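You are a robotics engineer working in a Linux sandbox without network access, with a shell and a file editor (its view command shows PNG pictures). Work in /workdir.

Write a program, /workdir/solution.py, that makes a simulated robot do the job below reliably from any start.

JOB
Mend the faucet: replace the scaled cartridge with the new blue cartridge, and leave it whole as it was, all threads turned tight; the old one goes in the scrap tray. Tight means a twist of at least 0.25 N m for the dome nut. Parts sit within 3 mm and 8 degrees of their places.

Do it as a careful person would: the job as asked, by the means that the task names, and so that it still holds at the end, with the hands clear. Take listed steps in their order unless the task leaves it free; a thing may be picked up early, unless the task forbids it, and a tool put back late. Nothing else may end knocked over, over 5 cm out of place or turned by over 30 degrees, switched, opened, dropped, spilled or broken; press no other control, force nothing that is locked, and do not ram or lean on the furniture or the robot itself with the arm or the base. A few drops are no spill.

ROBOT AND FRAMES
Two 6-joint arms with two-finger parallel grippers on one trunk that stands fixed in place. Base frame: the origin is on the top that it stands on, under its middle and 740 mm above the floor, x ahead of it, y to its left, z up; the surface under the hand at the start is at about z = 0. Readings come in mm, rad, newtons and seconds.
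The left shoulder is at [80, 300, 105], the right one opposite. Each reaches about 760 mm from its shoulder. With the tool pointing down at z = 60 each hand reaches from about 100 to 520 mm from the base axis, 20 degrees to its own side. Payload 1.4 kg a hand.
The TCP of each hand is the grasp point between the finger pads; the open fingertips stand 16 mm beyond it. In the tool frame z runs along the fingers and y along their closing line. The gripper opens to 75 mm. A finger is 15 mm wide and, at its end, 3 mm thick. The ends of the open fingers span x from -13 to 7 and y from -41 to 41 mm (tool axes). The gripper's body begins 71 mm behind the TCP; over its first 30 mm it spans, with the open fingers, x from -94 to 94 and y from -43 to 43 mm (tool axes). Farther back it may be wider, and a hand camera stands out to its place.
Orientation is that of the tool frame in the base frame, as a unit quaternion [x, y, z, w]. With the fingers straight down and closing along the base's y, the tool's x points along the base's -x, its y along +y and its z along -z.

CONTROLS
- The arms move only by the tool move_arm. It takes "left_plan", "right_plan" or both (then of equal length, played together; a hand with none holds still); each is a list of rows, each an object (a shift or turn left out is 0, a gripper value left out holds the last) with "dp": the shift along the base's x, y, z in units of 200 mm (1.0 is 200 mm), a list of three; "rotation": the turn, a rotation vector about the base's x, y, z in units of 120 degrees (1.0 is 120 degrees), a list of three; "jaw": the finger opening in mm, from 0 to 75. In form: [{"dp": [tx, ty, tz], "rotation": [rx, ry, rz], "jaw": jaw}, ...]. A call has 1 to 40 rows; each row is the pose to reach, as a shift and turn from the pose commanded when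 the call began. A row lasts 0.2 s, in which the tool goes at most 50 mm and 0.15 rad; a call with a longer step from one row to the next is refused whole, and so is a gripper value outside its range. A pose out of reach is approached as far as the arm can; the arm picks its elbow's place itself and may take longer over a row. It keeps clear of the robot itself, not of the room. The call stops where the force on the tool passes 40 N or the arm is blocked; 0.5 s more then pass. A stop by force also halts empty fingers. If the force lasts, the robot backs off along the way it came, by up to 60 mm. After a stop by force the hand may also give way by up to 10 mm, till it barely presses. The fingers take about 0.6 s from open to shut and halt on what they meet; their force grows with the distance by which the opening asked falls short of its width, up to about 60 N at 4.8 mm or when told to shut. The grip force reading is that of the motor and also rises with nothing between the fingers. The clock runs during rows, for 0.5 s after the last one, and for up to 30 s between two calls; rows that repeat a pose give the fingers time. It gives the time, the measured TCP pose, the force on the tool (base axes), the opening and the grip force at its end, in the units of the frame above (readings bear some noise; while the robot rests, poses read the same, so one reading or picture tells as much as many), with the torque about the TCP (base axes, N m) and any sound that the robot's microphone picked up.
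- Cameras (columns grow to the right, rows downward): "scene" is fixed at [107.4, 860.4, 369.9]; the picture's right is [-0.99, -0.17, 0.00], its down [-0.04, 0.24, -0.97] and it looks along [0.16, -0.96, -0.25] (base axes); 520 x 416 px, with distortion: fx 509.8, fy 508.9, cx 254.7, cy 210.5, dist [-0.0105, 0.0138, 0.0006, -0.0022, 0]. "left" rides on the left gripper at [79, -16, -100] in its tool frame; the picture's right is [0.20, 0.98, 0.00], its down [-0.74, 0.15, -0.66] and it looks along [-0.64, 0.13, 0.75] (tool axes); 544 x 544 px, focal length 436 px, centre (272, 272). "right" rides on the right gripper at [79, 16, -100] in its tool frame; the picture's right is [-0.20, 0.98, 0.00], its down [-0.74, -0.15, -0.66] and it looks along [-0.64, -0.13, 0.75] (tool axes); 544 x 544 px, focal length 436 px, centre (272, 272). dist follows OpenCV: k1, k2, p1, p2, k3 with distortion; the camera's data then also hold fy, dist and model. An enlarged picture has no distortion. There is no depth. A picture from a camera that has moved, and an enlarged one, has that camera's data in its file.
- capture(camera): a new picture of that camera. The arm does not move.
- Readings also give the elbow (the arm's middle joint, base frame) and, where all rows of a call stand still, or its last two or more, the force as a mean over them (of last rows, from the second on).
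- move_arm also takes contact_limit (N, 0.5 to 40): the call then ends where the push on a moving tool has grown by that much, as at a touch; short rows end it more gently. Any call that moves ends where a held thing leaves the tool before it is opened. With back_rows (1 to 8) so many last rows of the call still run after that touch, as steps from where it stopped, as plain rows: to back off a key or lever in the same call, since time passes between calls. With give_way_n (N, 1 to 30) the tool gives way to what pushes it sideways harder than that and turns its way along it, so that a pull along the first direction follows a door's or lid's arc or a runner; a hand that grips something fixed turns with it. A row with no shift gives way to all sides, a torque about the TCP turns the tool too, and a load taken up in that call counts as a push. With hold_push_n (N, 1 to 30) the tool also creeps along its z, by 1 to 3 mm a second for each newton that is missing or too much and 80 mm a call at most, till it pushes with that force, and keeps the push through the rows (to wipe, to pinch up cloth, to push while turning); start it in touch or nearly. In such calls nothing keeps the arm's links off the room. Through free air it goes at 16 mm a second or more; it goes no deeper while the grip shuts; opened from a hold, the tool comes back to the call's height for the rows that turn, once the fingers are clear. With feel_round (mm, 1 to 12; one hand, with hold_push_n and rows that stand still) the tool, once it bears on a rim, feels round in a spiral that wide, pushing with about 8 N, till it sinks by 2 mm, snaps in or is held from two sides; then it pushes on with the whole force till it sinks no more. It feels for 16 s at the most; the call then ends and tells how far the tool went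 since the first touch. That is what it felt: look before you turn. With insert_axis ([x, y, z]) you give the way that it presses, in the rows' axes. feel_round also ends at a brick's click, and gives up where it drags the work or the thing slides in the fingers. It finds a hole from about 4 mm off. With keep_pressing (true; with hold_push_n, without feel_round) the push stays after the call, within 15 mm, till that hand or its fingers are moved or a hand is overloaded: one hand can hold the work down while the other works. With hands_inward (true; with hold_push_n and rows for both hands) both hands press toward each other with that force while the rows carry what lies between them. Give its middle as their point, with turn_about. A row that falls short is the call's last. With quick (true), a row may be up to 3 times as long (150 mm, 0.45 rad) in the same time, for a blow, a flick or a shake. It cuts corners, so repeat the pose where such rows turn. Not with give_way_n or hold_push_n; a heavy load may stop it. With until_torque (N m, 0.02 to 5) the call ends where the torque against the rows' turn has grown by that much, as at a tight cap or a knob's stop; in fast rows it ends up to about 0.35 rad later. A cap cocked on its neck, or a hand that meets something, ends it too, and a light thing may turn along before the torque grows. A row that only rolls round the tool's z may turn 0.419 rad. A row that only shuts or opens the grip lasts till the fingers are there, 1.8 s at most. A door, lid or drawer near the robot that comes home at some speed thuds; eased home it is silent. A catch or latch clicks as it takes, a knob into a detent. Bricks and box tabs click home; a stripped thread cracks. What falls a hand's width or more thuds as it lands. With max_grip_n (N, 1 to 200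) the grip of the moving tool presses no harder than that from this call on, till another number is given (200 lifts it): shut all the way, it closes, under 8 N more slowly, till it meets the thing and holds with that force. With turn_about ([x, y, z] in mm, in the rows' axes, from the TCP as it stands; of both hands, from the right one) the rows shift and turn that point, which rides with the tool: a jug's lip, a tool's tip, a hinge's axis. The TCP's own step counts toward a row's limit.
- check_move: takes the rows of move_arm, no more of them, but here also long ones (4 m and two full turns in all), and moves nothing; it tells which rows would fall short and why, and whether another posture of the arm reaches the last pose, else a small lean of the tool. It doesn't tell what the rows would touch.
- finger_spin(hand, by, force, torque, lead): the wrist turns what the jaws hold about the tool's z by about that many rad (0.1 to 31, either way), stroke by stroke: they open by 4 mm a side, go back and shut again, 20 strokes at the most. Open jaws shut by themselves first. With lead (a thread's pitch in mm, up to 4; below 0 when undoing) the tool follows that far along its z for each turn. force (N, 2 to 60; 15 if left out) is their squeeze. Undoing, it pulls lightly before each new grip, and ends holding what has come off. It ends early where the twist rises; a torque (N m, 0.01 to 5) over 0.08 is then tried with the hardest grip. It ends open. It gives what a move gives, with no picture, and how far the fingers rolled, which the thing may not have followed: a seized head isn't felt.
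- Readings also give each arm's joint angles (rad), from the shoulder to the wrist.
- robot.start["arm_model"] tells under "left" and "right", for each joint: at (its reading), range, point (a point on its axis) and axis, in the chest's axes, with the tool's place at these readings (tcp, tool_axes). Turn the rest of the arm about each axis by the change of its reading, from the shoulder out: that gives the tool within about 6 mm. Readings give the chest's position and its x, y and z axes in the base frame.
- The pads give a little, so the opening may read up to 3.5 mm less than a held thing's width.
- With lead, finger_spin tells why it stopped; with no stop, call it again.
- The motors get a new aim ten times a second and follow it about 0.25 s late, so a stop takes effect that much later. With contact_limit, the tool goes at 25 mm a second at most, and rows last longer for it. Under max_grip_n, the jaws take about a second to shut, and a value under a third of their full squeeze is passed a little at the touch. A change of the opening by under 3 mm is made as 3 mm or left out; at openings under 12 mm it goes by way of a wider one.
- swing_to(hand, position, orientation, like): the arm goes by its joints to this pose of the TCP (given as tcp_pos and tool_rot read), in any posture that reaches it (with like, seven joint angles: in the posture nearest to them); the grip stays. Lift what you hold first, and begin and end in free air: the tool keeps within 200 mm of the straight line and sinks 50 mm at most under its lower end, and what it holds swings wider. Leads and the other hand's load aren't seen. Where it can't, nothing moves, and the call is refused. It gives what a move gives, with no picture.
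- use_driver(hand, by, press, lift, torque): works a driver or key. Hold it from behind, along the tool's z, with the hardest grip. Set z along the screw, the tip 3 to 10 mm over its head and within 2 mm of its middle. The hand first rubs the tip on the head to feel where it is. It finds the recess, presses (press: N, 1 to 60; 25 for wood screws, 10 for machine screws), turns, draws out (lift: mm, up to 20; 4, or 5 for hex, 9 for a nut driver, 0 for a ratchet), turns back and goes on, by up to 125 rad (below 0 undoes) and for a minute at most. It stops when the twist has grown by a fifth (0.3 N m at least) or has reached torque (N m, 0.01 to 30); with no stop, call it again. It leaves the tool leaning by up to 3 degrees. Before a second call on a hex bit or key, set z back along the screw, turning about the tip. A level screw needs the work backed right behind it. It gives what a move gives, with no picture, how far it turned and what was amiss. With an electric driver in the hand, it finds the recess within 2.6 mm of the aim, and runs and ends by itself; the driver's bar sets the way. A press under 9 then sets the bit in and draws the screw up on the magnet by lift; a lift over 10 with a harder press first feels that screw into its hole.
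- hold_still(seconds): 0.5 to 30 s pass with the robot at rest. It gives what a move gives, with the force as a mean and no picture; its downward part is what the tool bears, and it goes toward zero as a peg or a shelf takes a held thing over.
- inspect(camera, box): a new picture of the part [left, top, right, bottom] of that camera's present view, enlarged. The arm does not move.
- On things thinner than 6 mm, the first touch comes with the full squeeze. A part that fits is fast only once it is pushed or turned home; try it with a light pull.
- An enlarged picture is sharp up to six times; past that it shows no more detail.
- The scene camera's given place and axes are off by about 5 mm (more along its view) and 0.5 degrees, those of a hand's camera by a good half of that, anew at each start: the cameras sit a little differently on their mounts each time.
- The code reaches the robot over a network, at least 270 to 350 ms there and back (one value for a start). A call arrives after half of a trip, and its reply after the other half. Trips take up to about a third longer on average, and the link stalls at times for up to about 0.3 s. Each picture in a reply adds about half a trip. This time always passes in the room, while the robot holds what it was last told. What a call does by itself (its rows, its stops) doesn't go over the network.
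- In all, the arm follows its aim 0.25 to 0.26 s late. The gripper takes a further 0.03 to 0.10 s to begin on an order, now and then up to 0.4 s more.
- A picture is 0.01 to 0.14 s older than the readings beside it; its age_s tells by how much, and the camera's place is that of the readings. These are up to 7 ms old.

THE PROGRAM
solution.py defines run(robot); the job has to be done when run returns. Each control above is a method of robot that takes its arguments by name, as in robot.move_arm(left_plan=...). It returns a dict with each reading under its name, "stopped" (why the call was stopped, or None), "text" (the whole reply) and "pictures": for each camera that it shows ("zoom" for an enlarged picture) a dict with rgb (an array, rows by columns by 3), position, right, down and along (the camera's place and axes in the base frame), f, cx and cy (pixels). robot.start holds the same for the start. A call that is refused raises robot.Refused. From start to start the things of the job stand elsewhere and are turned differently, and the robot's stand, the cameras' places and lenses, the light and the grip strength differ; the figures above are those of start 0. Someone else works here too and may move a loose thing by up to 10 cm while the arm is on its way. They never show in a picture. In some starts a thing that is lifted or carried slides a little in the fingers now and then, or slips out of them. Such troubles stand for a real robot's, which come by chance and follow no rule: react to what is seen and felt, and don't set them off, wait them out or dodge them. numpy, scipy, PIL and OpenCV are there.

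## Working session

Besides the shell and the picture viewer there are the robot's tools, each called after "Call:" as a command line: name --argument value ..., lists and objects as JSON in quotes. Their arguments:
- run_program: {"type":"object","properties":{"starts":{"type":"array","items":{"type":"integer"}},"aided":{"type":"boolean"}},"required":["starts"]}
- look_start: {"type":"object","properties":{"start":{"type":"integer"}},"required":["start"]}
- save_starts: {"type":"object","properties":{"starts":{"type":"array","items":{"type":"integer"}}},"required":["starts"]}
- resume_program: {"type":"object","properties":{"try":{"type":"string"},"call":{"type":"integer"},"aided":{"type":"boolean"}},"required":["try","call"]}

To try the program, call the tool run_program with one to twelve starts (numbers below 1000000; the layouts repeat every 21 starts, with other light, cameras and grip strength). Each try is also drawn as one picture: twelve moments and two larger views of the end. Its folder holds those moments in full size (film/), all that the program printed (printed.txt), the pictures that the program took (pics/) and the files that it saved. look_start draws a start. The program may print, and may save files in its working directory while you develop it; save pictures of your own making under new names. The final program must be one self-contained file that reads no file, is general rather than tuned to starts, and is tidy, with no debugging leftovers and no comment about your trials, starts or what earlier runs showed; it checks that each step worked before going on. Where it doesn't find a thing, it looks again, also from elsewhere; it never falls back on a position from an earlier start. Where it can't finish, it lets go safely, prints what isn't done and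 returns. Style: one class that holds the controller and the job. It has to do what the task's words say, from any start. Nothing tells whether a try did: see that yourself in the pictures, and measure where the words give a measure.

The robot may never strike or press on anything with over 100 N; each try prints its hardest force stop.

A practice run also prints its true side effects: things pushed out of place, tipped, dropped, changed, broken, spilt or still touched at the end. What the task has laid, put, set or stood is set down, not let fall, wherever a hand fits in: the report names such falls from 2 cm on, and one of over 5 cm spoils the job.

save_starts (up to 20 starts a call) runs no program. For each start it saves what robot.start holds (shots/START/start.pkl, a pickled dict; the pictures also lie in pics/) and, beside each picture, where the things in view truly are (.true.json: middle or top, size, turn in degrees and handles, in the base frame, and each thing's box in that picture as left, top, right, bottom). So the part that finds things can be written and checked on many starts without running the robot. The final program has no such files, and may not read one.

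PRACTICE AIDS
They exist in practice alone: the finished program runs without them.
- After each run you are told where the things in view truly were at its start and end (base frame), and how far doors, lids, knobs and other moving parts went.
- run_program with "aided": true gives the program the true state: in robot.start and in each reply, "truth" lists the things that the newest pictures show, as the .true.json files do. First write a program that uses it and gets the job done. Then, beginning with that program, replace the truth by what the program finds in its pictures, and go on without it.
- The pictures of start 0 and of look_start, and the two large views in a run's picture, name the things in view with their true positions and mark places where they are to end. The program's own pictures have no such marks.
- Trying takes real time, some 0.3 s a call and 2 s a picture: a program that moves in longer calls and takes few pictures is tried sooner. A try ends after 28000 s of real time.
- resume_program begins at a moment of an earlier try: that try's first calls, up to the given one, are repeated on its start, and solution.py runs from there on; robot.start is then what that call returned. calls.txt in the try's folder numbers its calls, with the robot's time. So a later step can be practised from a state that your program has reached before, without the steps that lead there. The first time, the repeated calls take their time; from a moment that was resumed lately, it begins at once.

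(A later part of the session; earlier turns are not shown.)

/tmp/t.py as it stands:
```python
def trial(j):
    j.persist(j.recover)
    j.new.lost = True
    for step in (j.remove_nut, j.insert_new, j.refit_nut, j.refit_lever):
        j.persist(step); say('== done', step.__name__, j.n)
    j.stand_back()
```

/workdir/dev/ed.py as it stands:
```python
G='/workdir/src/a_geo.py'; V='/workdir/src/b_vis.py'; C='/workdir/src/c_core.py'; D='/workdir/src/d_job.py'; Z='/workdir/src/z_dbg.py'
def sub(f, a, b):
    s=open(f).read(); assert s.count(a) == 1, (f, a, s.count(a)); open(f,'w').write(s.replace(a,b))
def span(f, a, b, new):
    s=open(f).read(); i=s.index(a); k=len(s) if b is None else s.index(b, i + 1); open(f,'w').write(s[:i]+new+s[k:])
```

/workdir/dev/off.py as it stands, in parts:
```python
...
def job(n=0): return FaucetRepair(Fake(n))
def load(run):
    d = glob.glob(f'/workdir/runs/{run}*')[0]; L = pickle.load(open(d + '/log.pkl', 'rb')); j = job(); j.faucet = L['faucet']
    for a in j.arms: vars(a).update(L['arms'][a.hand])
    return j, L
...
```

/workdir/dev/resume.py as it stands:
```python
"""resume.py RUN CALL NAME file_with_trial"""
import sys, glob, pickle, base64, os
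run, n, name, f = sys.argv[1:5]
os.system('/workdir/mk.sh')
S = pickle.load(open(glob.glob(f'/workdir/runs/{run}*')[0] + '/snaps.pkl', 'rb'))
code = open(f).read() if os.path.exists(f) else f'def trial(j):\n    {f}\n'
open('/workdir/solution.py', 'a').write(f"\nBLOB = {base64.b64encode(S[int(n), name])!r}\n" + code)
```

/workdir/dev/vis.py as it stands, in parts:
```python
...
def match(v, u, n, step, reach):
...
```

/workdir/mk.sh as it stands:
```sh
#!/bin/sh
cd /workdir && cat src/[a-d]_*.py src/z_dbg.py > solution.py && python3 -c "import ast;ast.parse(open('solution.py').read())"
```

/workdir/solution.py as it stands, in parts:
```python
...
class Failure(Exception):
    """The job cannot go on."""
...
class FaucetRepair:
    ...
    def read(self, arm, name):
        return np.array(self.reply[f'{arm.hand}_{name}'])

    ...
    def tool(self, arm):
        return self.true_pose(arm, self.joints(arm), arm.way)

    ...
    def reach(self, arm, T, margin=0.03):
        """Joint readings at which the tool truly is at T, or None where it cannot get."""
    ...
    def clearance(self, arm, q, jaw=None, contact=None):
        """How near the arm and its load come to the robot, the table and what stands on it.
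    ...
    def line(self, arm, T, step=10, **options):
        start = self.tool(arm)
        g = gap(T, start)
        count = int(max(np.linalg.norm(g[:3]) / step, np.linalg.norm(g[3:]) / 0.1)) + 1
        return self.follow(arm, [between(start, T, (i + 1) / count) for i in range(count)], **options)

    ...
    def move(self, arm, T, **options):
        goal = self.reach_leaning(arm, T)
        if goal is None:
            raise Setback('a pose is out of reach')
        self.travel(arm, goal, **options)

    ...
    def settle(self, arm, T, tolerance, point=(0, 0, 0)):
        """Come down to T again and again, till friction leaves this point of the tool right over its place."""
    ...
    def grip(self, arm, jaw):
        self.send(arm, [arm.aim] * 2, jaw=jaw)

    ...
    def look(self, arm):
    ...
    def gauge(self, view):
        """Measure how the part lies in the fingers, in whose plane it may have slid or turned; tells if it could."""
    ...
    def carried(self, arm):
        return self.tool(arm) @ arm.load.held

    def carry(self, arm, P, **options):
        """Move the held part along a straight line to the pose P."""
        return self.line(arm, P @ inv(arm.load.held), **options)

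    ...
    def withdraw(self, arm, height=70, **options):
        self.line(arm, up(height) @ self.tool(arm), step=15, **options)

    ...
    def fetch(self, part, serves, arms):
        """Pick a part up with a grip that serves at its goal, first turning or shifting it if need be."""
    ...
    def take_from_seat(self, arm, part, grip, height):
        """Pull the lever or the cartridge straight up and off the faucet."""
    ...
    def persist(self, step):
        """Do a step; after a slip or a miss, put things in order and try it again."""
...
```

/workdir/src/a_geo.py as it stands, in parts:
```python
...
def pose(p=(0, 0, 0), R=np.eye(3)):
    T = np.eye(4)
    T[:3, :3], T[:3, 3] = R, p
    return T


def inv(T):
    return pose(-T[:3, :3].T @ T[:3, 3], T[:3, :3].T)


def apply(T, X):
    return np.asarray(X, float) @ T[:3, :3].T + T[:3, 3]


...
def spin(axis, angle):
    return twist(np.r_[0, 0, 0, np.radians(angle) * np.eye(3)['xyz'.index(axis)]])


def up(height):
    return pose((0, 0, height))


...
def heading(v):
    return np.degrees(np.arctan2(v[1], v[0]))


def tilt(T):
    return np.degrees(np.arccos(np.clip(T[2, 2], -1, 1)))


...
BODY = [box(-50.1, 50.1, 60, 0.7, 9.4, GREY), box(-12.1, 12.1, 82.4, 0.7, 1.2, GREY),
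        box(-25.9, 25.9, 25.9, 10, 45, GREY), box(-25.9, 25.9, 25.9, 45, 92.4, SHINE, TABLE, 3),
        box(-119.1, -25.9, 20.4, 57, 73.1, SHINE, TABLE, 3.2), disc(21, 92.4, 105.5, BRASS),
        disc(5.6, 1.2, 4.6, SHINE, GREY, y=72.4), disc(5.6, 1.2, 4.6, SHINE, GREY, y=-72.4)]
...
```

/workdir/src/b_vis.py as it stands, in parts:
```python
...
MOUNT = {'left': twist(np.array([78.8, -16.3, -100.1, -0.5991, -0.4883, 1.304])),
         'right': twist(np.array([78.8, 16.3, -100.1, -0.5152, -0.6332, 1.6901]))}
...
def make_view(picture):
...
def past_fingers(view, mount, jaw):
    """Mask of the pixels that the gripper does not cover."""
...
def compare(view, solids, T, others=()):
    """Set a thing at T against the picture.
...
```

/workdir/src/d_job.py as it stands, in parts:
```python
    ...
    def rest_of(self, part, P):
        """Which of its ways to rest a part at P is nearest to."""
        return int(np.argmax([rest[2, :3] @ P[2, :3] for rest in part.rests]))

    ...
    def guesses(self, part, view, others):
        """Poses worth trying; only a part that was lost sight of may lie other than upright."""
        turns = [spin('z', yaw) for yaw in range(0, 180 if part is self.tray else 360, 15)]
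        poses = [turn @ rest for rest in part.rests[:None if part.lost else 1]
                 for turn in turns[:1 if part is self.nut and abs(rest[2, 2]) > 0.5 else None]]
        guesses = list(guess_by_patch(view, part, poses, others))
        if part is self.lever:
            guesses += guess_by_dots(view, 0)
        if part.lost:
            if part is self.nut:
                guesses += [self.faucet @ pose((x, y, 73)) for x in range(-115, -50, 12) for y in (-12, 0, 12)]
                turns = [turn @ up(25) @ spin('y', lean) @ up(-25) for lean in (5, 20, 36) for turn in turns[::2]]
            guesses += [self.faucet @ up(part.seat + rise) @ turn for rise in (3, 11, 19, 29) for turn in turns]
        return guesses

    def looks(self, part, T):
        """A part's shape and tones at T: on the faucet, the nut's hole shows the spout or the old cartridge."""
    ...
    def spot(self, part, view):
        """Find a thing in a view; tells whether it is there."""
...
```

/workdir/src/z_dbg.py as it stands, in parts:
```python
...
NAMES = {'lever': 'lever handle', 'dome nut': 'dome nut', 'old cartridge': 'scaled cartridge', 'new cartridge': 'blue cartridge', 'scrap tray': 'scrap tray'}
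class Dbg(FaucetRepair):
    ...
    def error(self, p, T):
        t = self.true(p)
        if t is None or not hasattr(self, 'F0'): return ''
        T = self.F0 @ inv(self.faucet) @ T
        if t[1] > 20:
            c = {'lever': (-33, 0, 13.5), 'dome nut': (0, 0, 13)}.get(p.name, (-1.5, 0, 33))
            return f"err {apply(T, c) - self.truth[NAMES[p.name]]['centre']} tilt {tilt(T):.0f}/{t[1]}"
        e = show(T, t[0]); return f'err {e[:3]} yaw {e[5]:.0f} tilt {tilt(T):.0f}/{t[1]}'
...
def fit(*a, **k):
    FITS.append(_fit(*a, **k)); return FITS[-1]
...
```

View /tmp/q.png

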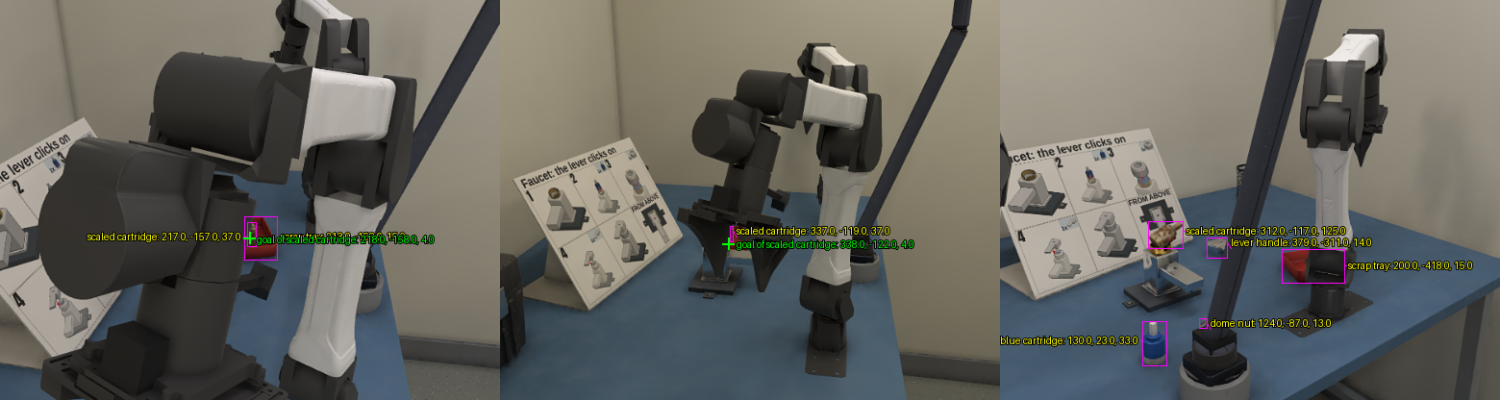

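```bash
cd /workdir && python3 - <<'EOF'
import cv2, numpy as np, glob
fs = [f'runs/067_start151/pics/{n}_right.png' for n in (133, 145, 147, 151, 153, 156, 158, 160, 163, 165)]
for s in (146, 147):
    a = sorted(glob.glob(f'runs/067_start{s}/pics/*_left.png')); r = sorted(glob.glob(f'runs/067_start{s}/pics/*_right.png'))
    fs.append([f for f in a if f < r[-3]][-1])
ims = []
for f in fs:
    im = cv2.resize(cv2.imread(f), (360, 360), interpolation=cv2.INTER_AREA)
    cv2.putText(im, f[14:17] + ' ' + f.split('/')[-1][:-4], (5, 20), 0, .6, (0, 255, 255), 2); ims.append(im)
cv2.imwrite('/tmp/p.png', np.vstack([np.hstack(ims[i:i + 4]) for i in range(0, 12, 4)]))
EOF
sed -n 140,267p src/b_vis.py
```

```text
def window(view, solids, T, count):
    """A grid of pixels over a thing at T and a little beyond it, and the area that each stands for."""
    u = project(view, apply(inv(view.camera) @ T, corners([s._replace(half=s.half * (1.2, 1.2, 1)) for s in solids])))
    low, high = np.clip([u.min(0), u.max(0)], -300, 850)
    return np.stack(np.meshgrid(*np.linspace(low, high, count).T), -1).reshape(-1, 2), np.prod(high - low) / count ** 2


def depict(view, things, u):
    """As render, for things whose poses are given in the room."""
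    seen = inv(view.camera)
    return render(view, [(seen @ T, solids) for T, solids in things], u)


def compare(view, solids, T, others=()):
    """Set a thing at T against the picture.

    Gives their disagreement from 0 to 1, how many pixels the thing explains, and the share of it that is in view.
    """
    u, area = window(view, solids, T, 36)
    tone, free = lookup(view, view.tone, u)
    (depth, own), (behind, other) = depict(view, [(T, solids)], u), depict(view, others, u)
    present, absent = (free * np.minimum(((np.maximum(tone, RED) - model) / 0.7) ** 2, 1)
                       for model in (np.where(depth < behind, own, other), other))
    return SimpleNamespace(mismatch=(present.sum() + 1) / (free.sum() + 1), gain=area * (absent - present).sum(),
                           in_view=(free & (depth < behind)).sum() / (np.isfinite(depth).sum() + 1))


def blobs(view, mask, bridge=1):
    """Pixel lists of the mask's patches, largest first; patches nearer than bridge count as one."""
    mask = (mask & view.free).astype(np.uint8)
    labels = cv2.connectedComponents(cv2.dilate(mask, np.ones((bridge, bridge))))[1] * mask
    areas = np.bincount(labels.ravel())[1:]
    return [np.argwhere(labels == i + 1)[:, ::-1] for i in np.argsort(-areas)[:40] if areas[i] > 3]


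def true_size(view, patch, z):
    """Middle of a patch of pixels that lies at the level z, and its area across the line of sight."""
    middle = on_plane(view, patch.mean(0), z)[0]
    return middle, len(patch) * (apply(inv(view.camera), middle)[2] / view.f) ** 2


def guess_by_dots(view, z):
    """Possible poses of a level lever whose foot is at the level z, from its red and its blue dot."""
    turns = np.arange(0, 360, 10)
    ring = 6.2 * np.c_[np.cos(np.radians(turns)), np.sin(np.radians(turns)), 0 * turns]
    for patch in blobs(view, view.tone < -1.0):
        red, area = true_size(view, patch, z + 26.5)
        tone = lookup(view, view.tone, project(view, apply(inv(view.camera), red + ring)))[0]
        if 3 < area < 45 and tone.max() > 0.1:
            for yaw in turns[np.convolve(np.r_[tone[-2:], tone, tone[:2]], np.ones(5), 'valid').argmax()] + SWAY:
                yield pose(red) @ spin('z', yaw + 90) @ pose((4.1, -3.1, -26.5))


def turned_to_key(view, solids, T):
    """The pose T of an upright cartridge, turned so that its key lies on the red mark; None if that is in doubt.

    If no mark shows, it lies on the stretch of the shoulder that is hidden.
    """
    a = np.radians(np.arange(0, 360, 3))
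    ring = np.c_[np.cos(a), np.sin(a), 0 * a]
    for radius in (15, 17):
        X = apply(inv(view.camera) @ T @ up(40), -radius * ring)
        tone, free = lookup(view, view.tone, project(view, X))
        mark = free & (tone < -0.9)
        if mark.any():
            break
    else:
        mark = ~free | (depict(view, [(T, solids)], project(view, X))[0] < X[:, 2] - 2)
    way = ring[mark].sum(0) / max(mark.sum(), 1)
    return T @ spin('z', heading(way)) if np.linalg.norm(way) > 0.93 else None


def coarse_pixels(view):
    """The middles of the picture's squares of 4 x 4 pixels."""
    return np.stack(np.meshgrid(*[np.arange(2, n, 4) for n in view.tone.shape[::-1]]), -1)


def find_backdrop(view, others):
    """Note as the view's backdrop the grey or white areas that are wider than any part and not explained."""
    u = coarse_pixels(view)
    tone, free = lookup(view, view.tone, u)
    grey = (tone < -0.17) & (tone > -1) & np.isinf(depict(view, others, u.reshape(-1, 2))[0]).reshape(tone.shape)
    grey = cv2.medianBlur((grey | ~free).astype(np.uint8), 3)
    radius = 32 * view.f / view.camera[2, 3] / 4
    cores = cv2.distanceTransform(grey, cv2.DIST_L2, 5) > radius
    wide = cv2.distanceTransform((~(cores & free)).astype(np.uint8), cv2.DIST_L2, 5) < radius
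    view.backdrop = cv2.resize(np.float32(WHITE) * wide, view.tone.shape[::-1])


def guess_by_patch(view, part, poses, others):
    """These poses of a part, shifted onto each patch of its colour that the other things do not explain."""
    def coloured(tone):
        return (tone > part.tones[0]) & (tone < part.tones[1])
    u = coarse_pixels(view)
    known = coloured(depict(view, others, u.reshape(-1, 2))[1]).reshape(u.shape[:2]).astype(np.uint8)
    known = cv2.resize(cv2.dilate(known, np.ones((5, 5))), view.tone.shape[::-1])
    mask = cv2.morphologyEx(coloured(view.tone).astype(np.uint8), cv2.MORPH_OPEN, np.ones((3, 3)))
    mask[known > 0] = 0
    patches = [(patch, *true_size(view, patch, 20)) for patch in blobs(view, mask > 0, 15)]
    for patch, middle, _ in [p for p in patches if part.areas[0] < p[2] < part.areas[1]][:4]:
        for T in poses:
            T = pose(middle * (1, 1, 0)) @ T
            for _ in range(3):
                u = window(view, part.shape, T, 28)[0]
                masked, free = lookup(view, known, u)
                u = u[free & (masked == 0)]
                depth, tone = depict(view, [(T, part.shape)], u)
                u = u[coloured(tone) & (depth < depict(view, others[-1:], u)[0])]
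                T = pose(middle - on_plane(view, u.mean(0), 20)[0]) @ T if len(u) else T
            yield T


def fit_mount(picture, hand, jaw):
    """The camera's true place on the gripper, from the outlines of the open fingers."""
    view, blue = make_view(picture), picture['rgb'][..., 2].astype(np.float32)
    image = cv2.GaussianBlur(blue / np.median(blue[:200]), (0, 0), 0.7)
    X, ways = [], []
    for side in (-1, 1):
        corner = FINGER * (1, side, 1) + (0, side * jaw / 2, 0)
        for a, b, marks in zip(corner, corner[1:], FINGER_EDGES):
            X += [a + t * (b - a) for t in np.linspace(*marks)]
            ways += [side * (a - b) / 10] * marks[2]
    X, ways, nominal = np.array(X), np.array(ways), inv(MOUNT[hand])
    fits = [align(view, image, lambda T: (X, across(view, T, X, ways)[1], np.full(len(X), 0.6)),
                  pose((x, y, 0)) @ nominal, [4.5] * 3 + [0.0075] * 3, (16, 10, 6, 4, 2.5, 2.5), nominal)
            for x, y in ((0, 0), (5, 0), (-5, 0), (0, 5), (0, -5))]
    return inv(max(fits, key=lambda f: f.count).pose)
Traceback (most recent call last):
  File "<stdin>", line 5, in <module>
IndexError: list index out of range
```

View /tmp/p.png

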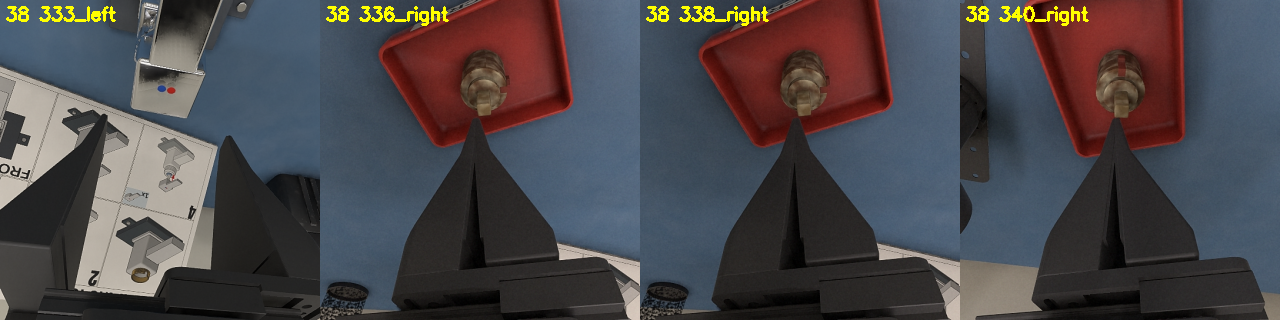

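```bash
cd /workdir && python3 - <<'EOF'
import cv2, numpy as np, glob
fs = [f'runs/067_start151/pics/{n}_right.png' for n in (133, 145, 147, 151, 153, 156, 158, 160, 163, 165)]
for s in (146, 147):
    fs.append(sorted(glob.glob(f'runs/067_start{s}/pics/*.png'))[-4])
ims = []
for f in fs:
    im = cv2.resize(cv2.imread(f), (360, 360), interpolation=cv2.INTER_AREA)
    cv2.putText(im, f[14:17] + ' ' + f.split('/')[-1][:-4], (5, 20), 0, .6, (0, 255, 255), 2); ims.append(im)
cv2.imwrite('/tmp/p2.png', np.vstack([np.hstack(ims[i:i + 4]) for i in range(0, 12, 4)]))
EOF
```

```text
(no output)
```

View /tmp/p2.png

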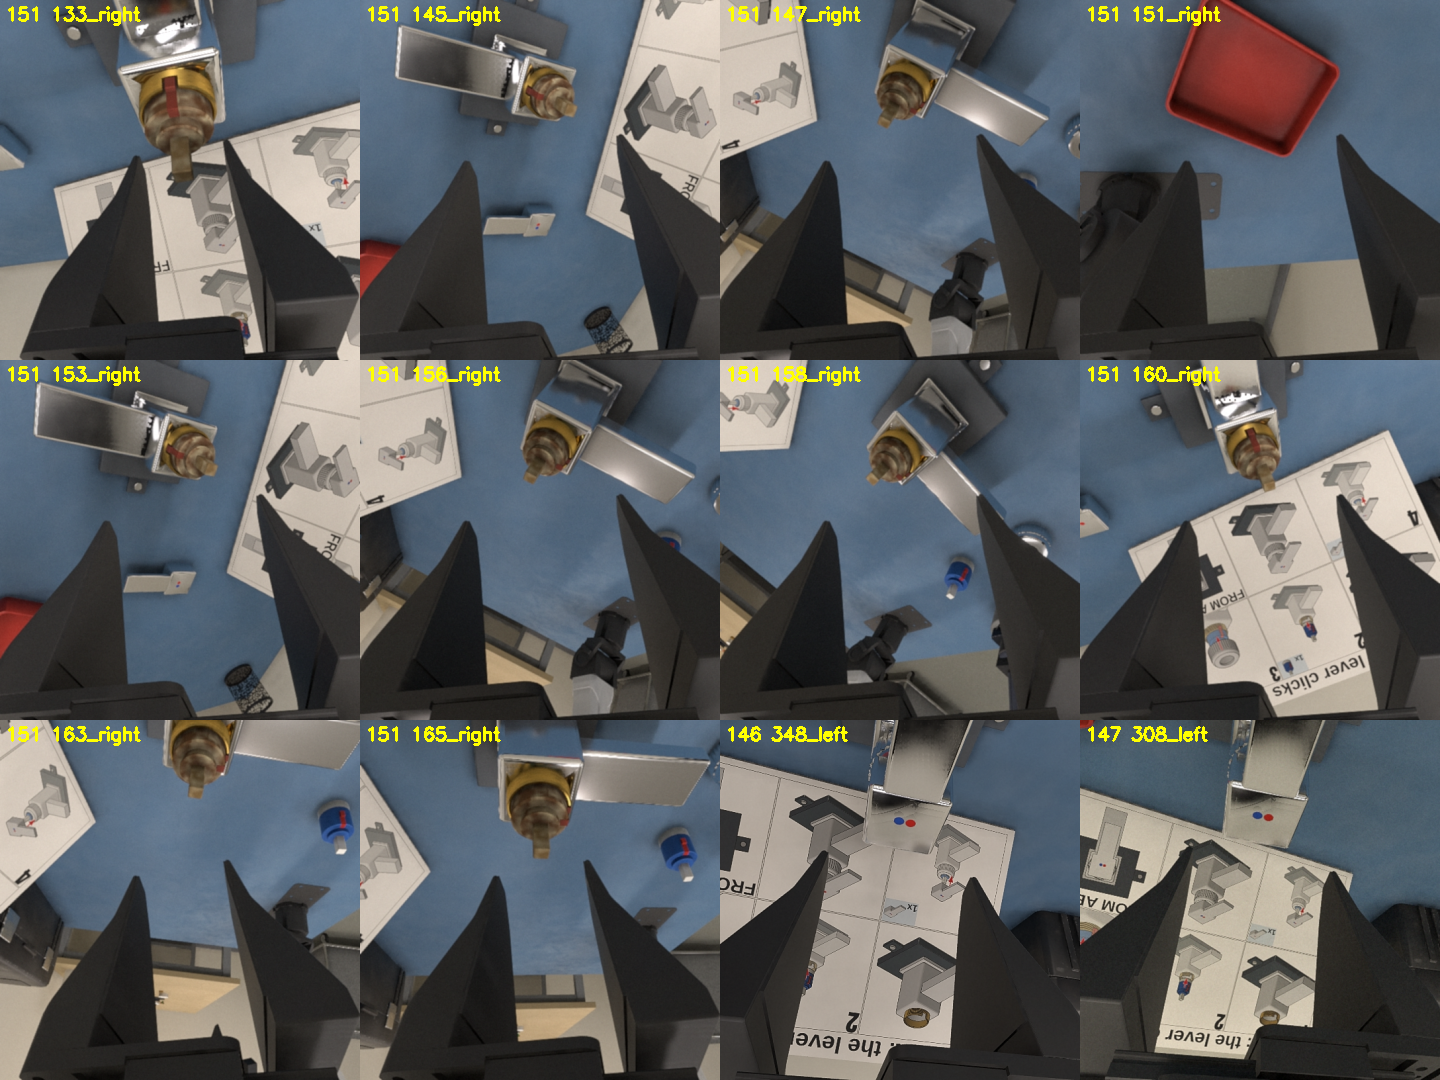

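```bash
cd /workdir && python3 - <<'EOF'
import cv2, numpy as np, glob
fs = [f'runs/067_start151/pics/{n}_right.png' for n in (168, 172, 175, 177)]
ims = []
for f in fs:
    im = cv2.resize(cv2.imread(f), (400, 400), interpolation=cv2.INTER_AREA)
    cv2.putText(im, f[14:17] + ' ' + f.split('/')[-1][:-4], (5, 20), 0, .6, (0, 255, 255), 2); ims.append(im)
cv2.imwrite('/tmp/p3.png', np.hstack(ims))
EOF
cat runs/067_start151/pics/172_right.json | head -c 700; echo; sed -n 112,150p runs/067_start151/calls.txt | tr '\n' ';'; cat dev/t_drop.py dev/drop.sh
```

```text
{"position": [196.0, -45.6, 339.7], "right": [0.8632, 0.2823, 0.4186], "down": [0.053, -0.8751, 0.4811], "along": [0.5021, -0.3931, -0.7703], "f": 435.8, "cx": 272.0, "cy": 272.0, "age_s": 0.034}
112 302.8 s move_arm;113 303.1 s capture;114 312.7 s move_arm;115 313.0 s capture;116 324.0 s move_arm;117 330.2 s move_arm;118 330.5 s capture;119 336.6 s move_arm;120 336.9 s capture;121 346.3 s move_arm;122 346.6 s capture;123 350.4 s move_arm;124 350.7 s capture;125 358.4 s move_arm;126 358.7 s capture;127 366.6 s move_arm;128 366.9 s capture;129 369.5 s move_arm;130 369.9 s capture;131 372.5 s move_arm;132 373.9 s move_arm;133 374.2 s capture;134 377.9 s move_arm;135 379.0 s swing_to;136 385.4 s move_arm;137 385.8 s capture;138 393.1 s move_arm;139 393.4 s capture;140 401.4 s move_arm;141 401.7 s capture;142 406.7 s move_arm;143 407.0 s capture;144 411.2 s move_arm;145 411.5 s capture;146 415.2 s move_arm;147 415.5 s capture;148 420.4 s move_arm;149 420.7 s capture;150 425.6 s move_arm;def trial(j):
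    arm = j.arm; rng = np.random.default_rng(SEED); F = j.faucet
    j.chart(j.look(arm))
    serves = {j.nut.name: lambda _, g: True, j.lever.name: lambda _, g: j.workable(arm, j.lever, F @ up(125), g, 32), j.new.name: lambda _, g: j.workable(arm, j.new, F @ up(78), g, 42)}
    alive = [getattr(j, n) for n in WHICH]
    for cycle in range(CYCLES):
        for p in list(alive):
            n0 = j.n
            try:
                j.persist(lambda: j.fetch(p, serves[p.name], [arm]))
                if cycle: say('== fetched', p.name, j.n - n0, 'calls')
                if cycle == CYCLES - 1:
                    j.recover(); continue
                for _ in range(3000):
                    c = F[:3, 3] + spin('z', rng.uniform(-180, 180))[:3, 0] * rng.uniform(110, 260) + (0, 0, rng.uniform(90, 170))
                    T = pointing(c, rng.uniform(-180, 180), rng.uniform(35, 100)) @ spin('z', rng.uniform(-180, 180)); q = j.reach(arm, T)
                    if q is not None and j.clearance(arm, q) > 20 and 130 < c[0] < F[0, 3] + 70 and (c[1] - F[1, 3]) * arm.side > -60 and all(np.linalg.norm((o.pose[:3, 3] - c)[:2]) > 130 for o in j.parts if o is not p) and np.linalg.norm((c - F[:3, 3] + (60, 0, 0))[:2]) > 120: break
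                try:
                    j.travel(arm, q); p.pose = j.carried(arm); arm.load = None; j.grip(arm, 70); p.lost = True
                except Setback: pass
                j.persist(j.recover)
                t = j.truth[NAMES[p.name]]; say('== dropped', p.name, 'at', c, 'lies', t['centre'], t.get('tilt'), 'rest', j.rest_of(p, p.pose), j.error(p, p.pose))
            except Failure as e:
                say('== FAILED', p.name, cycle, j.n, repr(e), j.truth[NAMES[p.name]]['centre'], j.truth[NAMES[p.name]].get('tilt')); alive.remove(p); p.lost = False
                try: j.recover()
                except Failure: return
#!/bin/sh
# drop.sh RUN SEED CYCLES "WHICH"
cd /workdir; n=$(grep -m1 "^> insert_new" runs/$1*/dbg.txt | awk '{print $3}')
(echo "SEED=$2; CYCLES=$3; WHICH='${4:-nut lever new}'.split()"; cat dev/t_drop.py) > /tmp/t.py
python dev/resume.py $1 $n insert_new /tmp/t.py; echo $n
```

View /tmp/p3.png

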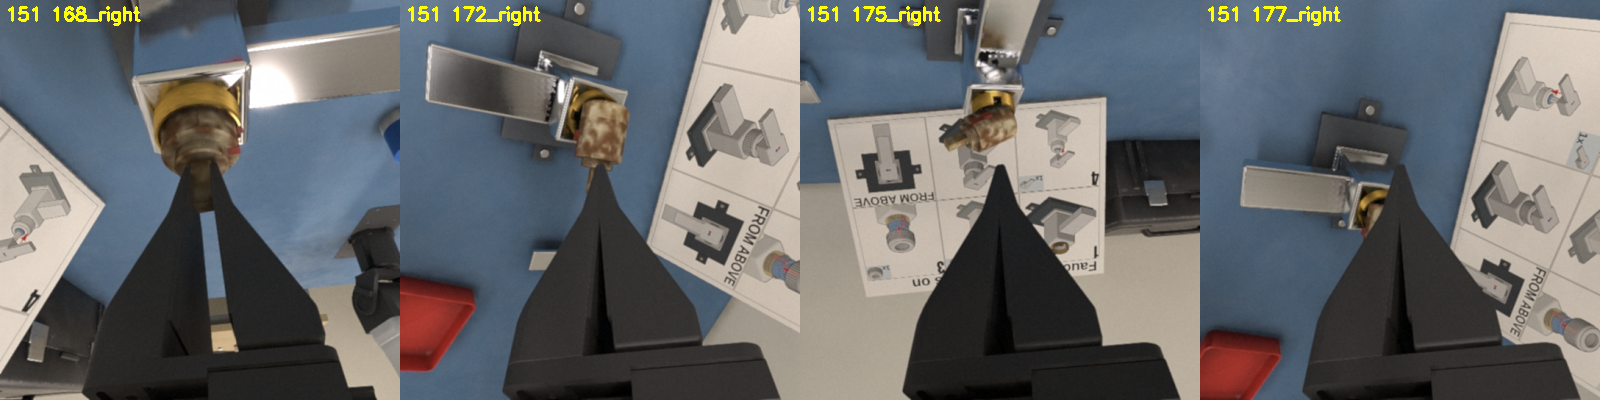

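```bash
cd /workdir && cp -r src dev/src_v4 && cat > dev/e.py <<'EOF'
from ed import *
sub(D, """                turns = [turn @ up(25) @ spin('y', lean) @ up(-25) for lean in (5, 20, 36) for turn in turns[::2]]
""", """                turns = [turn @ up(25) @ spin('y', lean) @ up(-25) for lean in (5, 20, 36) for turn in turns[::2]]
            elif part is not self.lever:
                guesses += [self.faucet @ up(120) @ turn @ spin('y', lean) @ up(-20)
                            for lean in (25, 50, 70, 90) for turn in turns]
""")
EOF
cd dev && python3 e.py && cat > r17.py <<'EOF'
from off import *
import json
j = job(); j.faucet = pose((315, -100, 0))
for p in (j.lever, j.nut, j.old): p.seated = False
ims = []
for f in sorted(glob.glob('/workdir/runs/067_start151/pics/*.png')):
    n = int(f.split('/')[-1][:3]); hand = f[:-4].split('_')[-1]
    if n < 172 or n > 240: continue
    c = json.load(open(f[:-3] + 'json')); c['rgb'] = cv2.imread(f)[..., ::-1].copy()
    v = make_view(c); v.arm = j.arms[hand == 'right']; v.free = past_fingers(v, MOUNT[hand], 0)
    v.camera = pose(c['position'], Rotation.from_matrix(np.array([c[k] for k in ('right', 'down', 'along')]).T).as_matrix())
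    j.old.pose = None
    G = sorted([pose((x, y, 0)) @ j.faucet for x in range(-36, 37, 12) for y in range(-36, 37, 12)], key=lambda T: -compare(v, BODY, T).gain)
    b = max((fit(v, BODY, T, [15] * 3 + [.1] * 3) for T in G[:4]), key=lambda f: f.count)
    if b.count < 80 or b.share < .45: continue
    v.camera = j.faucet @ inv(b.pose) @ v.camera
    j.old.lost = True; j.old.pose = j.faucet @ up(125); R = []; o = j.refine
    j.refine = lambda *a: R.append(o(*a)) or R[-1]
    r = j.spot(j.old, v); del j.refine
    f = max(R, key=lambda f: f.match.gain * f.share)
    print(n, hand, b.count, r, f.count, round(f.share, 2), round(f.match.mismatch, 2), int(f.match.gain), round(f.match.in_view, 2), apply(f.pose, (0, 0, 33)), 'tilt %.0f head %.0f' % (tilt(f.pose), heading(f.pose[:3, 2])), j.rest_of(j.old, f.pose))
EOF
python3 r17.py
```

```text
172 right 302 True 73 0.57 0.15 3345 0.75 [ 316.2 -118.2  120.1] tilt 99 head -74 1
175 right 274 False 56 0.51 0.22 1334 0.97 [ 330.3 -111.1  115.7] tilt 95 head -29 1
177 right 314 False 7 0.41 0.22 68 0.04 [305.7 -89.4 124.5] tilt 71 head 146 1
179 right 178 True 114 0.57 0.18 5534 1.0 [ 313.1 -117.2  122.5] tilt 82 head -89 1
181 right 306 True 135 0.84 0.16 5471 0.98 [ 316.1 -118.6  122.8] tilt 60 head -100 1
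184 right 310 True 85 0.63 0.18 3920 0.86 [ 313.2 -115.6  127. ] tilt 65 head -92 1
186 right 86 False 0 0.0 1.0 0 0.0 [ 315. -100.  158.] tilt 0 head -38 0
188 right 183 True 136 0.68 0.14 5874 1.0 [ 312.4 -117.   125.1] tilt 63 head -96 1
190 right 117 False 81 0.88 0.07 1999 0.27 [ 309.4 -115.4  129.5] tilt 60 head -97 1
193 right 315 False 111 0.64 0.21 2875 0.99 [ 315.6 -116.6  124.3] tilt 67 head -92 1
196 left 332 True 127 0.8 0.16 4044 0.99 [ 316.  -117.8  122. ] tilt 62 head -97 1
199 left 260 True 86 0.75 0.21 3771 0.89 [ 313.6 -110.2  129.6] tilt 4 head -136 0
201 left 170 True 88 0.62 0.19 4654 0.93 [ 313.1 -116.3  125.4] tilt 68 head -93 1
205 left 332 True 117 0.66 0.17 3545 0.99 [ 316.2 -117.5  121.6] tilt 65 head -93 1
207 left 236 True 123 0.65 0.16 4934 1.0 [ 315.1 -117.6  123.4] tilt 66 head -92 1
209 left 333 True 130 0.76 0.17 2932 0.99 [ 314.8 -117.7  123.9] tilt 64 head -96 1
212 left 141 False 36 0.4 0.3 3463 0.55 [ 308.6 -102.6  114. ] tilt 112 head -167 1
214 left 236 False 48 0.48 0.22 1269 0.67 [303.9 -91.3 120.7] tilt 96 head 116 1
216 left 213 True 113 0.59 0.16 4901 1.0 [ 314.9 -117.6  122.5] tilt 67 head -94 1
218 left 302 True 122 0.67 0.16 1354 0.99 [ 312.6 -117.5  124.6] tilt 67 head -92 1
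220 left 115 False 0 0.0 1.0 0 0.0 [ 315. -100.  158.] tilt 0 head 65 0
224 left 215 False 19 0.38 0.31 214 0.11 [320.  -93.5 120.4] tilt 94 head 45 1
228 left 181 False 42 0.98 0.12 67 0.06 [ 313.7 -117.3  125.9] tilt 75 head -97 1
233 right 239 False 8 0.73 0.33 15 0.02 [305.8 -92.6 120.2] tilt 89 head 136 1
235 right 313 False 45 0.52 0.22 1795 0.69 [ 322.7 -117.6  119.3] tilt 90 head -55 1
239 right 327 True 73 0.61 0.2 3344 0.81 [ 313.3 -116.2  126.5] tilt 63 head -93 1
```

```bash
cd /workdir/dev && cat > e.py <<'EOF'
from ed import *
sub(D, """                guesses += [self.faucet @ up(120) @ turn @ spin('y', lean) @ up(-20)
                            for lean in (25, 50, 70, 90) for turn in turns]
""", """                guesses += [self.faucet @ turn @ pose((4, 0, 119)) @ spin('y', lean) @ up(-20)
                            for lean in range(30, 91, 15) for turn in turns]
""")
EOF
python3 e.py && python3 r17.py
```

```text
172 right 302 True 97 0.66 0.15 3256 0.71 [ 312.5 -116.9  125.7] tilt 68 head -93 1
175 right 274 True 113 0.84 0.19 1231 0.94 [ 319.  -116.   121.7] tilt 64 head -97 1
177 right 314 False 13 0.5 0.19 73 0.08 [301.  -91.4 122.5] tilt 66 head 137 1
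179 right 178 True 149 0.67 0.18 5652 1.0 [ 313.6 -117.6  121.5] tilt 61 head -97 1
181 right 306 True 135 0.87 0.16 5423 0.98 [ 316.5 -118.8  122.4] tilt 59 head -101 1
184 right 310 True 87 0.65 0.19 3896 0.86 [ 313.3 -115.7  126.8] tilt 65 head -92 1
186 right 86 False 0 0.0 1.0 0 0.0 [ 315. -100.  158.] tilt 0 head -38 0
188 right 183 True 136 0.66 0.14 5949 1.0 [ 312.4 -116.9  125.2] tilt 63 head -96 1
190 right 117 False 80 0.86 0.07 1911 0.26 [ 310.6 -116.2  126.9] tilt 61 head -96 1
193 right 315 False 120 0.67 0.21 2864 0.98 [ 315.8 -116.6  124.2] tilt 66 head -93 1
196 left 332 True 136 0.82 0.17 3943 0.99 [ 315.4 -117.7  122.7] tilt 63 head -96 1
199 left 260 True 86 0.75 0.21 3771 0.89 [ 313.6 -110.2  129.6] tilt 4 head -136 0
201 left 170 True 93 0.65 0.19 4617 0.94 [ 312.8 -115.2  125.6] tilt 66 head -94 1
205 left 332 True 119 0.67 0.17 3578 0.99 [ 316.4 -117.5  121.3] tilt 65 head -93 1
207 left 236 True 107 0.65 0.16 5062 1.0 [ 314.  -117.2  124. ] tilt 61 head -98 1
209 left 333 True 120 0.81 0.2 2787 0.97 [ 319.3 -119.1  119.8] tilt 60 head -101 1
212 left 141 False 38 0.27 0.29 4104 0.93 [313.4 -83.8 122.5] tilt 72 head 136 1
214 left 236 True 86 0.65 0.18 1197 0.91 [ 321.4 -118.1  119.4] tilt 78 head -77 1
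216 left 213 True 112 0.69 0.15 5210 1.0 [ 313.9 -117.2  123.8] tilt 61 head -98 1
218 left 302 True 125 0.67 0.16 1339 0.99 [ 313.2 -117.8  124.3] tilt 66 head -93 1
220 left 115 False 0 0.0 1.0 0 0.0 [ 315. -100.  158.] tilt 0 head 65 0
224 left 215 False 19 0.49 0.26 246 0.13 [329.5 -93.  121.4] tilt 82 head 58 1
228 left 181 False 33 0.97 0.13 63 0.05 [ 314.3 -112.6  129. ] tilt 46 head -96 1
233 right 239 False 6 0.5 0.26 7 0.03 [302.5 -93.9 122.3] tilt 74 head 152 1
235 right 313 False 76 0.79 0.24 1721 0.65 [ 317.1 -117.1  123.3] tilt 64 head -96 1
239 right 327 True 82 0.65 0.2 3360 0.82 [ 313.8 -117.4  125.1] tilt 60 head -94 1
```

```bash
cd /workdir && cat > dev/t_perch.py <<'EOF'

def perch(j, arm, p, lean):
    rng = np.random.default_rng(int(abs(j.read(j.arm, 'tcp_pos')).sum() * 10))
    for _ in range(3000):
        P = j.faucet @ spin('z', rng.uniform(0, 360)) @ pose((2, 0, 123)) @ spin('y', lean) @ spin('z', rng.uniform(0, 360)) @ up(-20)
        Ts = [up(h) @ P @ inv(p.held) for h in (0, 50)]; qs = [j.reach(arm, T, .06) for T in Ts]
        if all(q is not None and j.clearance(arm, q, 40, contact=p) > 6 for q in qs): break
    else: return print('no perch')
    j.move(arm, Ts[1]); j.gauge(j.look(arm)); j.carry(arm, up(6) @ P, step=5); j.settle(arm, up(3) @ P @ inv(p.held), 1.5, p.held[:3, 3])
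    p.pose = j.carried(arm); arm.load = None; j.grip(arm, 45); p.lost = True
    j.line(arm, j.tool(arm) @ up(-40)); j.withdraw(arm, 40)
    j.persist(j.recover); t = j.truth[NAMES[p.name]]
    print('perched', p.name, np.round(np.array(t['centre']) - j.F0[:3, 3]), t.get('tilt'), j.error(p, p.pose))
_scrap, _insert = Dbg.scrap_old, Dbg.insert_new
def scrap_old(j):
    if not hasattr(j, 'did_old'):
        j.did_old = 1; j.take_from_seat(j.arm, j.old, j.old.grips[0][0], 40); perch(j, j.arm, j.old, 55)
    return _scrap(j)
def insert_new(j):
    if not hasattr(j, 'did_new'):
        j.fetch(j.new, lambda _, g: True, [j.arm]); j.did_new = 1; perch(j, j.arm, j.new, 50)
    _insert(j); raise Failure('end of the test')
Dbg.scrap_old, Dbg.insert_new = scrap_old, insert_new
EOF
./mk.sh && cat dev/t_perch.py >> solution.py
```

```text
(no output)
```

Call:
run_program --starts '[151,144,153,154]' --aided true

```text
start 151: the program ran to its end; ended at 824 s after 302 calls; force stops 0; side effects: none; picture: runs/068_start151/film.png
truly, at the start (base frame, mm): blue cartridge middle [130.0, 23.0, 33.0], turned 11.0 degrees; dome nut middle [315.0, -100.0, 108.0], turned -90.0 degrees; lever handle middle [282.0, -100.0, 138.0], turned -90.0 degrees; scrap tray middle [200.0, -418.0, 15.0], turned -110.0 degrees; leaflet middle [572.0, -84.0, 133.0], turned -80.0 degrees; tool box lid middle [699.0, 390.0, 167.0], turned to -0.0 degrees (shut 0.0, open 105.0); tool box middle [700.0, 390.0, 62.0], turned -90.0 degrees
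truly, at the end (base frame, mm): blue cartridge middle [313.0, -100.0, 111.0], turned -90.0 degrees; dome nut middle [194.0, -34.0, 13.0], turned -138.0 degrees; lever handle middle [358.0, -302.0, 14.0], turned -90.0 degrees; scrap tray middle [200.0, -418.0, 15.0], turned -110.0 degrees
truly, parts that move: tool box lid turns from 0 (shut) to 105 (open) degrees: -0 at the start, -0 to -0 on the way, -0 at the end
perched old cartridge [ -7. -16. 127.] 52 err [-0.1  2.  -0.8] tilt 50/52
perched new cartridge [-18.  -1. 126.] 57 err [ 0.9  5.2 -2.5] tilt 57/57
Setback: the new cartridge is not where it was.
Stopped, because end of the test. Not done: put the new cartridge in; screw the dome nut on tight; press the lever on; check the scrap tray.
END 302 824.3

start 144: the program ran to its end; ended at 840 s after 316 calls; force stops 0; side effects: none; picture: runs/068_start144/film.png
truly, at the start (base frame, mm): blue cartridge middle [311.0, 222.0, 33.0], turned -149.0 degrees; dome nut middle [315.0, 100.0, 108.0], turned -90.0 degrees; lever handle middle [282.0, 100.0, 138.0], turned -90.0 degrees; scrap top [194.0, -120.0, 4.0], turned -60.0 degrees; scrap tray middle [194.0, -120.0, 15.0], turned -60.0 degrees; leaflet middle [599.0, 50.0, 133.0], turned -94.0 degrees; pen pot middle [710.0, -450.0, 49.0], turned -90.0 degrees; tool box lid middle [699.0, 590.0, 167.0], turned to -0.0 degrees (shut 0.0, open 105.0); tool box middle [700.0, 590.0, 62.0], turned -90.0 degrees
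truly, at the end (base frame, mm): blue cartridge middle [313.0, 101.0, 111.0], turned -90.0 degrees; dome nut middle [162.0, 30.0, 13.0], turned 157.0 degrees; lever handle middle [368.0, 363.0, 14.0], turned -79.0 degrees; scaled cartridge middle [195.0, -117.0, 37.0], turned -163.0 degrees; scrap top [194.0, -120.0, 4.0], turned -60.0 degrees
truly, parts that move: tool box lid turns from 0 (shut) to 105 (open) degrees: -0 at the start, -0 to -0 on the way, -0 at the end
perched old cartridge [ -4.  17. 127.] 55 err [ 1.5 -0.8 -2.5] tilt 55/55
perched new cartridge [ -4.  17. 127.] 50 err [ 2.5 -1.4 -0.6] tilt 50/50
Setback: the new cartridge is not where it was.
Stopped, because end of the test. Not done: put the new cartridge in; screw the dome nut on tight; press the lever on; check the scrap tray.
END 316 840.2

start 153: the program ran to its end; ended at 621 s after 250 calls; force stops 0; side effects: none; picture: runs/068_start153/film.png
truly, at the start (base frame, mm): blue cartridge middle [138.0, 148.0, 33.0], turned -92.0 degrees; dome nut middle [215.0, 0.0, 108.0], turned -90.0 degrees; lever handle middle [182.0, 0.0, 138.0], turned -90.0 degrees; scrap top [243.0, -319.0, 4.0], turned -53.0 degrees; scrap tray middle [243.0, -319.0, 15.0], turned -53.0 degrees; leaflet middle [523.0, -50.0, 133.0], turned -81.0 degrees; tool box lid middle [599.0, 490.0, 167.0], turned to -0.0 degrees (shut 0.0, open 105.0); tool box middle [600.0, 490.0, 62.0], turned -90.0 degrees; pen pot middle [610.0, -550.0, 49.0], turned -90.0 degrees
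truly, at the end (base frame, mm): blue cartridge middle [214.0, 0.0, 111.0], turned -91.0 degrees; dome nut middle [265.0, 116.0, 13.0], turned -142.0 degrees; lever handle middle [286.0, 196.0, 14.0], turned -114.0 degrees; scaled cartridge middle [242.0, -321.0, 37.0], turned 173.0 degrees; scrap top [243.0, -319.0, 4.0], turned -53.0 degrees; scrap tray middle [243.0, -319.0, 15.0], turned -53.0 degrees
truly, parts that move: tool box lid turns from 0 (shut) to 105 (open) degrees: -0 at the start, -0 to -0 on the way, -0 at the end
perched old cartridge [-17.   4. 127.] 51 err [-1.9  0.4  1.6] tilt 50/51
perched new cartridge [  4.  14. 127.] 51 err [-0.7  0.3 -1.2] tilt 50/51
Stopped, because end of the test. Not done: put the new cartridge in; screw the dome nut on tight; press the lever on; check the scrap tray.
END 250 621.1

start 154: the program ran to its end; ended at 706 s after 274 calls; force stops 0; side effects: none; picture: runs/068_start154/film.png
truly, at the start (base frame, mm): blue cartridge middle [254.0, 213.0, 33.0], turned -22.0 degrees; dome nut middle [265.0, 50.0, 108.0], turned -90.0 degrees; lever handle middle [232.0, 50.0, 138.0], turned -90.0 degrees; scrap tray middle [313.0, -243.0, 15.0], turned -52.0 degrees; leaflet middle [573.0, -36.0, 133.0], turned -71.0 degrees; pen pot middle [660.0, -500.0, 49.0], turned -90.0 degrees; tool box middle [650.0, 540.0, 62.0], turned -90.0 degrees
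truly, at the end (base frame, mm): blue cartridge middle [263.0, 50.0, 111.0], turned -90.0 degrees; dome nut middle [355.0, 180.0, 13.0], turned 26.0 degrees; lever handle middle [408.0, 284.0, 14.0], turned -92.0 degrees; scaled cartridge middle [313.0, -243.0, 37.0], turned -155.0 degrees; scrap tray middle [313.0, -243.0, 15.0], turned -52.0 degrees
truly, parts that move: tool box lid turns from 0 (shut) to 105 (open) degrees: -0 at the start, -0 to -0 on the way, -0 at the end
perched old cartridge [ -5.  16. 126.] 55 err [-0.1 -0.2 -1.2] tilt 54/55
perched new cartridge [  4.  14. 128.] 51 err [ 0.2 -0.8 -2.4] tilt 51/51
Stopped, because end of the test. Not done: put the new cartridge in; screw the dome nut on tight; press the lever on; check the scrap tray.
END 274 706.3
```

```bash
cd /workdir && cat fin.sh && ./fin.sh; awk 'length>120' solution.py | wc -l; wc solution.py; grep -n -i -E "truth|open\(|pickle|imwrite|\.save" solution.py; diff <(cat dev/final_v4.py) solution.py
```

```text
#!/bin/sh
cd /workdir && (cat src/[a-d]_*.py; printf '\n\ndef run(robot):\n    FaucetRepair(robot).work()\n') > solution.py && python3 -c "import ast;ast.parse(open('solution.py').read())"
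0
 1853 12074 95042 solution.py
1095a1096,1098
>             elif part is not self.lever:
>                 guesses += [self.faucet @ turn @ pose((4, 0, 119)) @ spin('y', lean) @ up(-20)
>                             for lean in range(30, 91, 15) for turn in turns]
```

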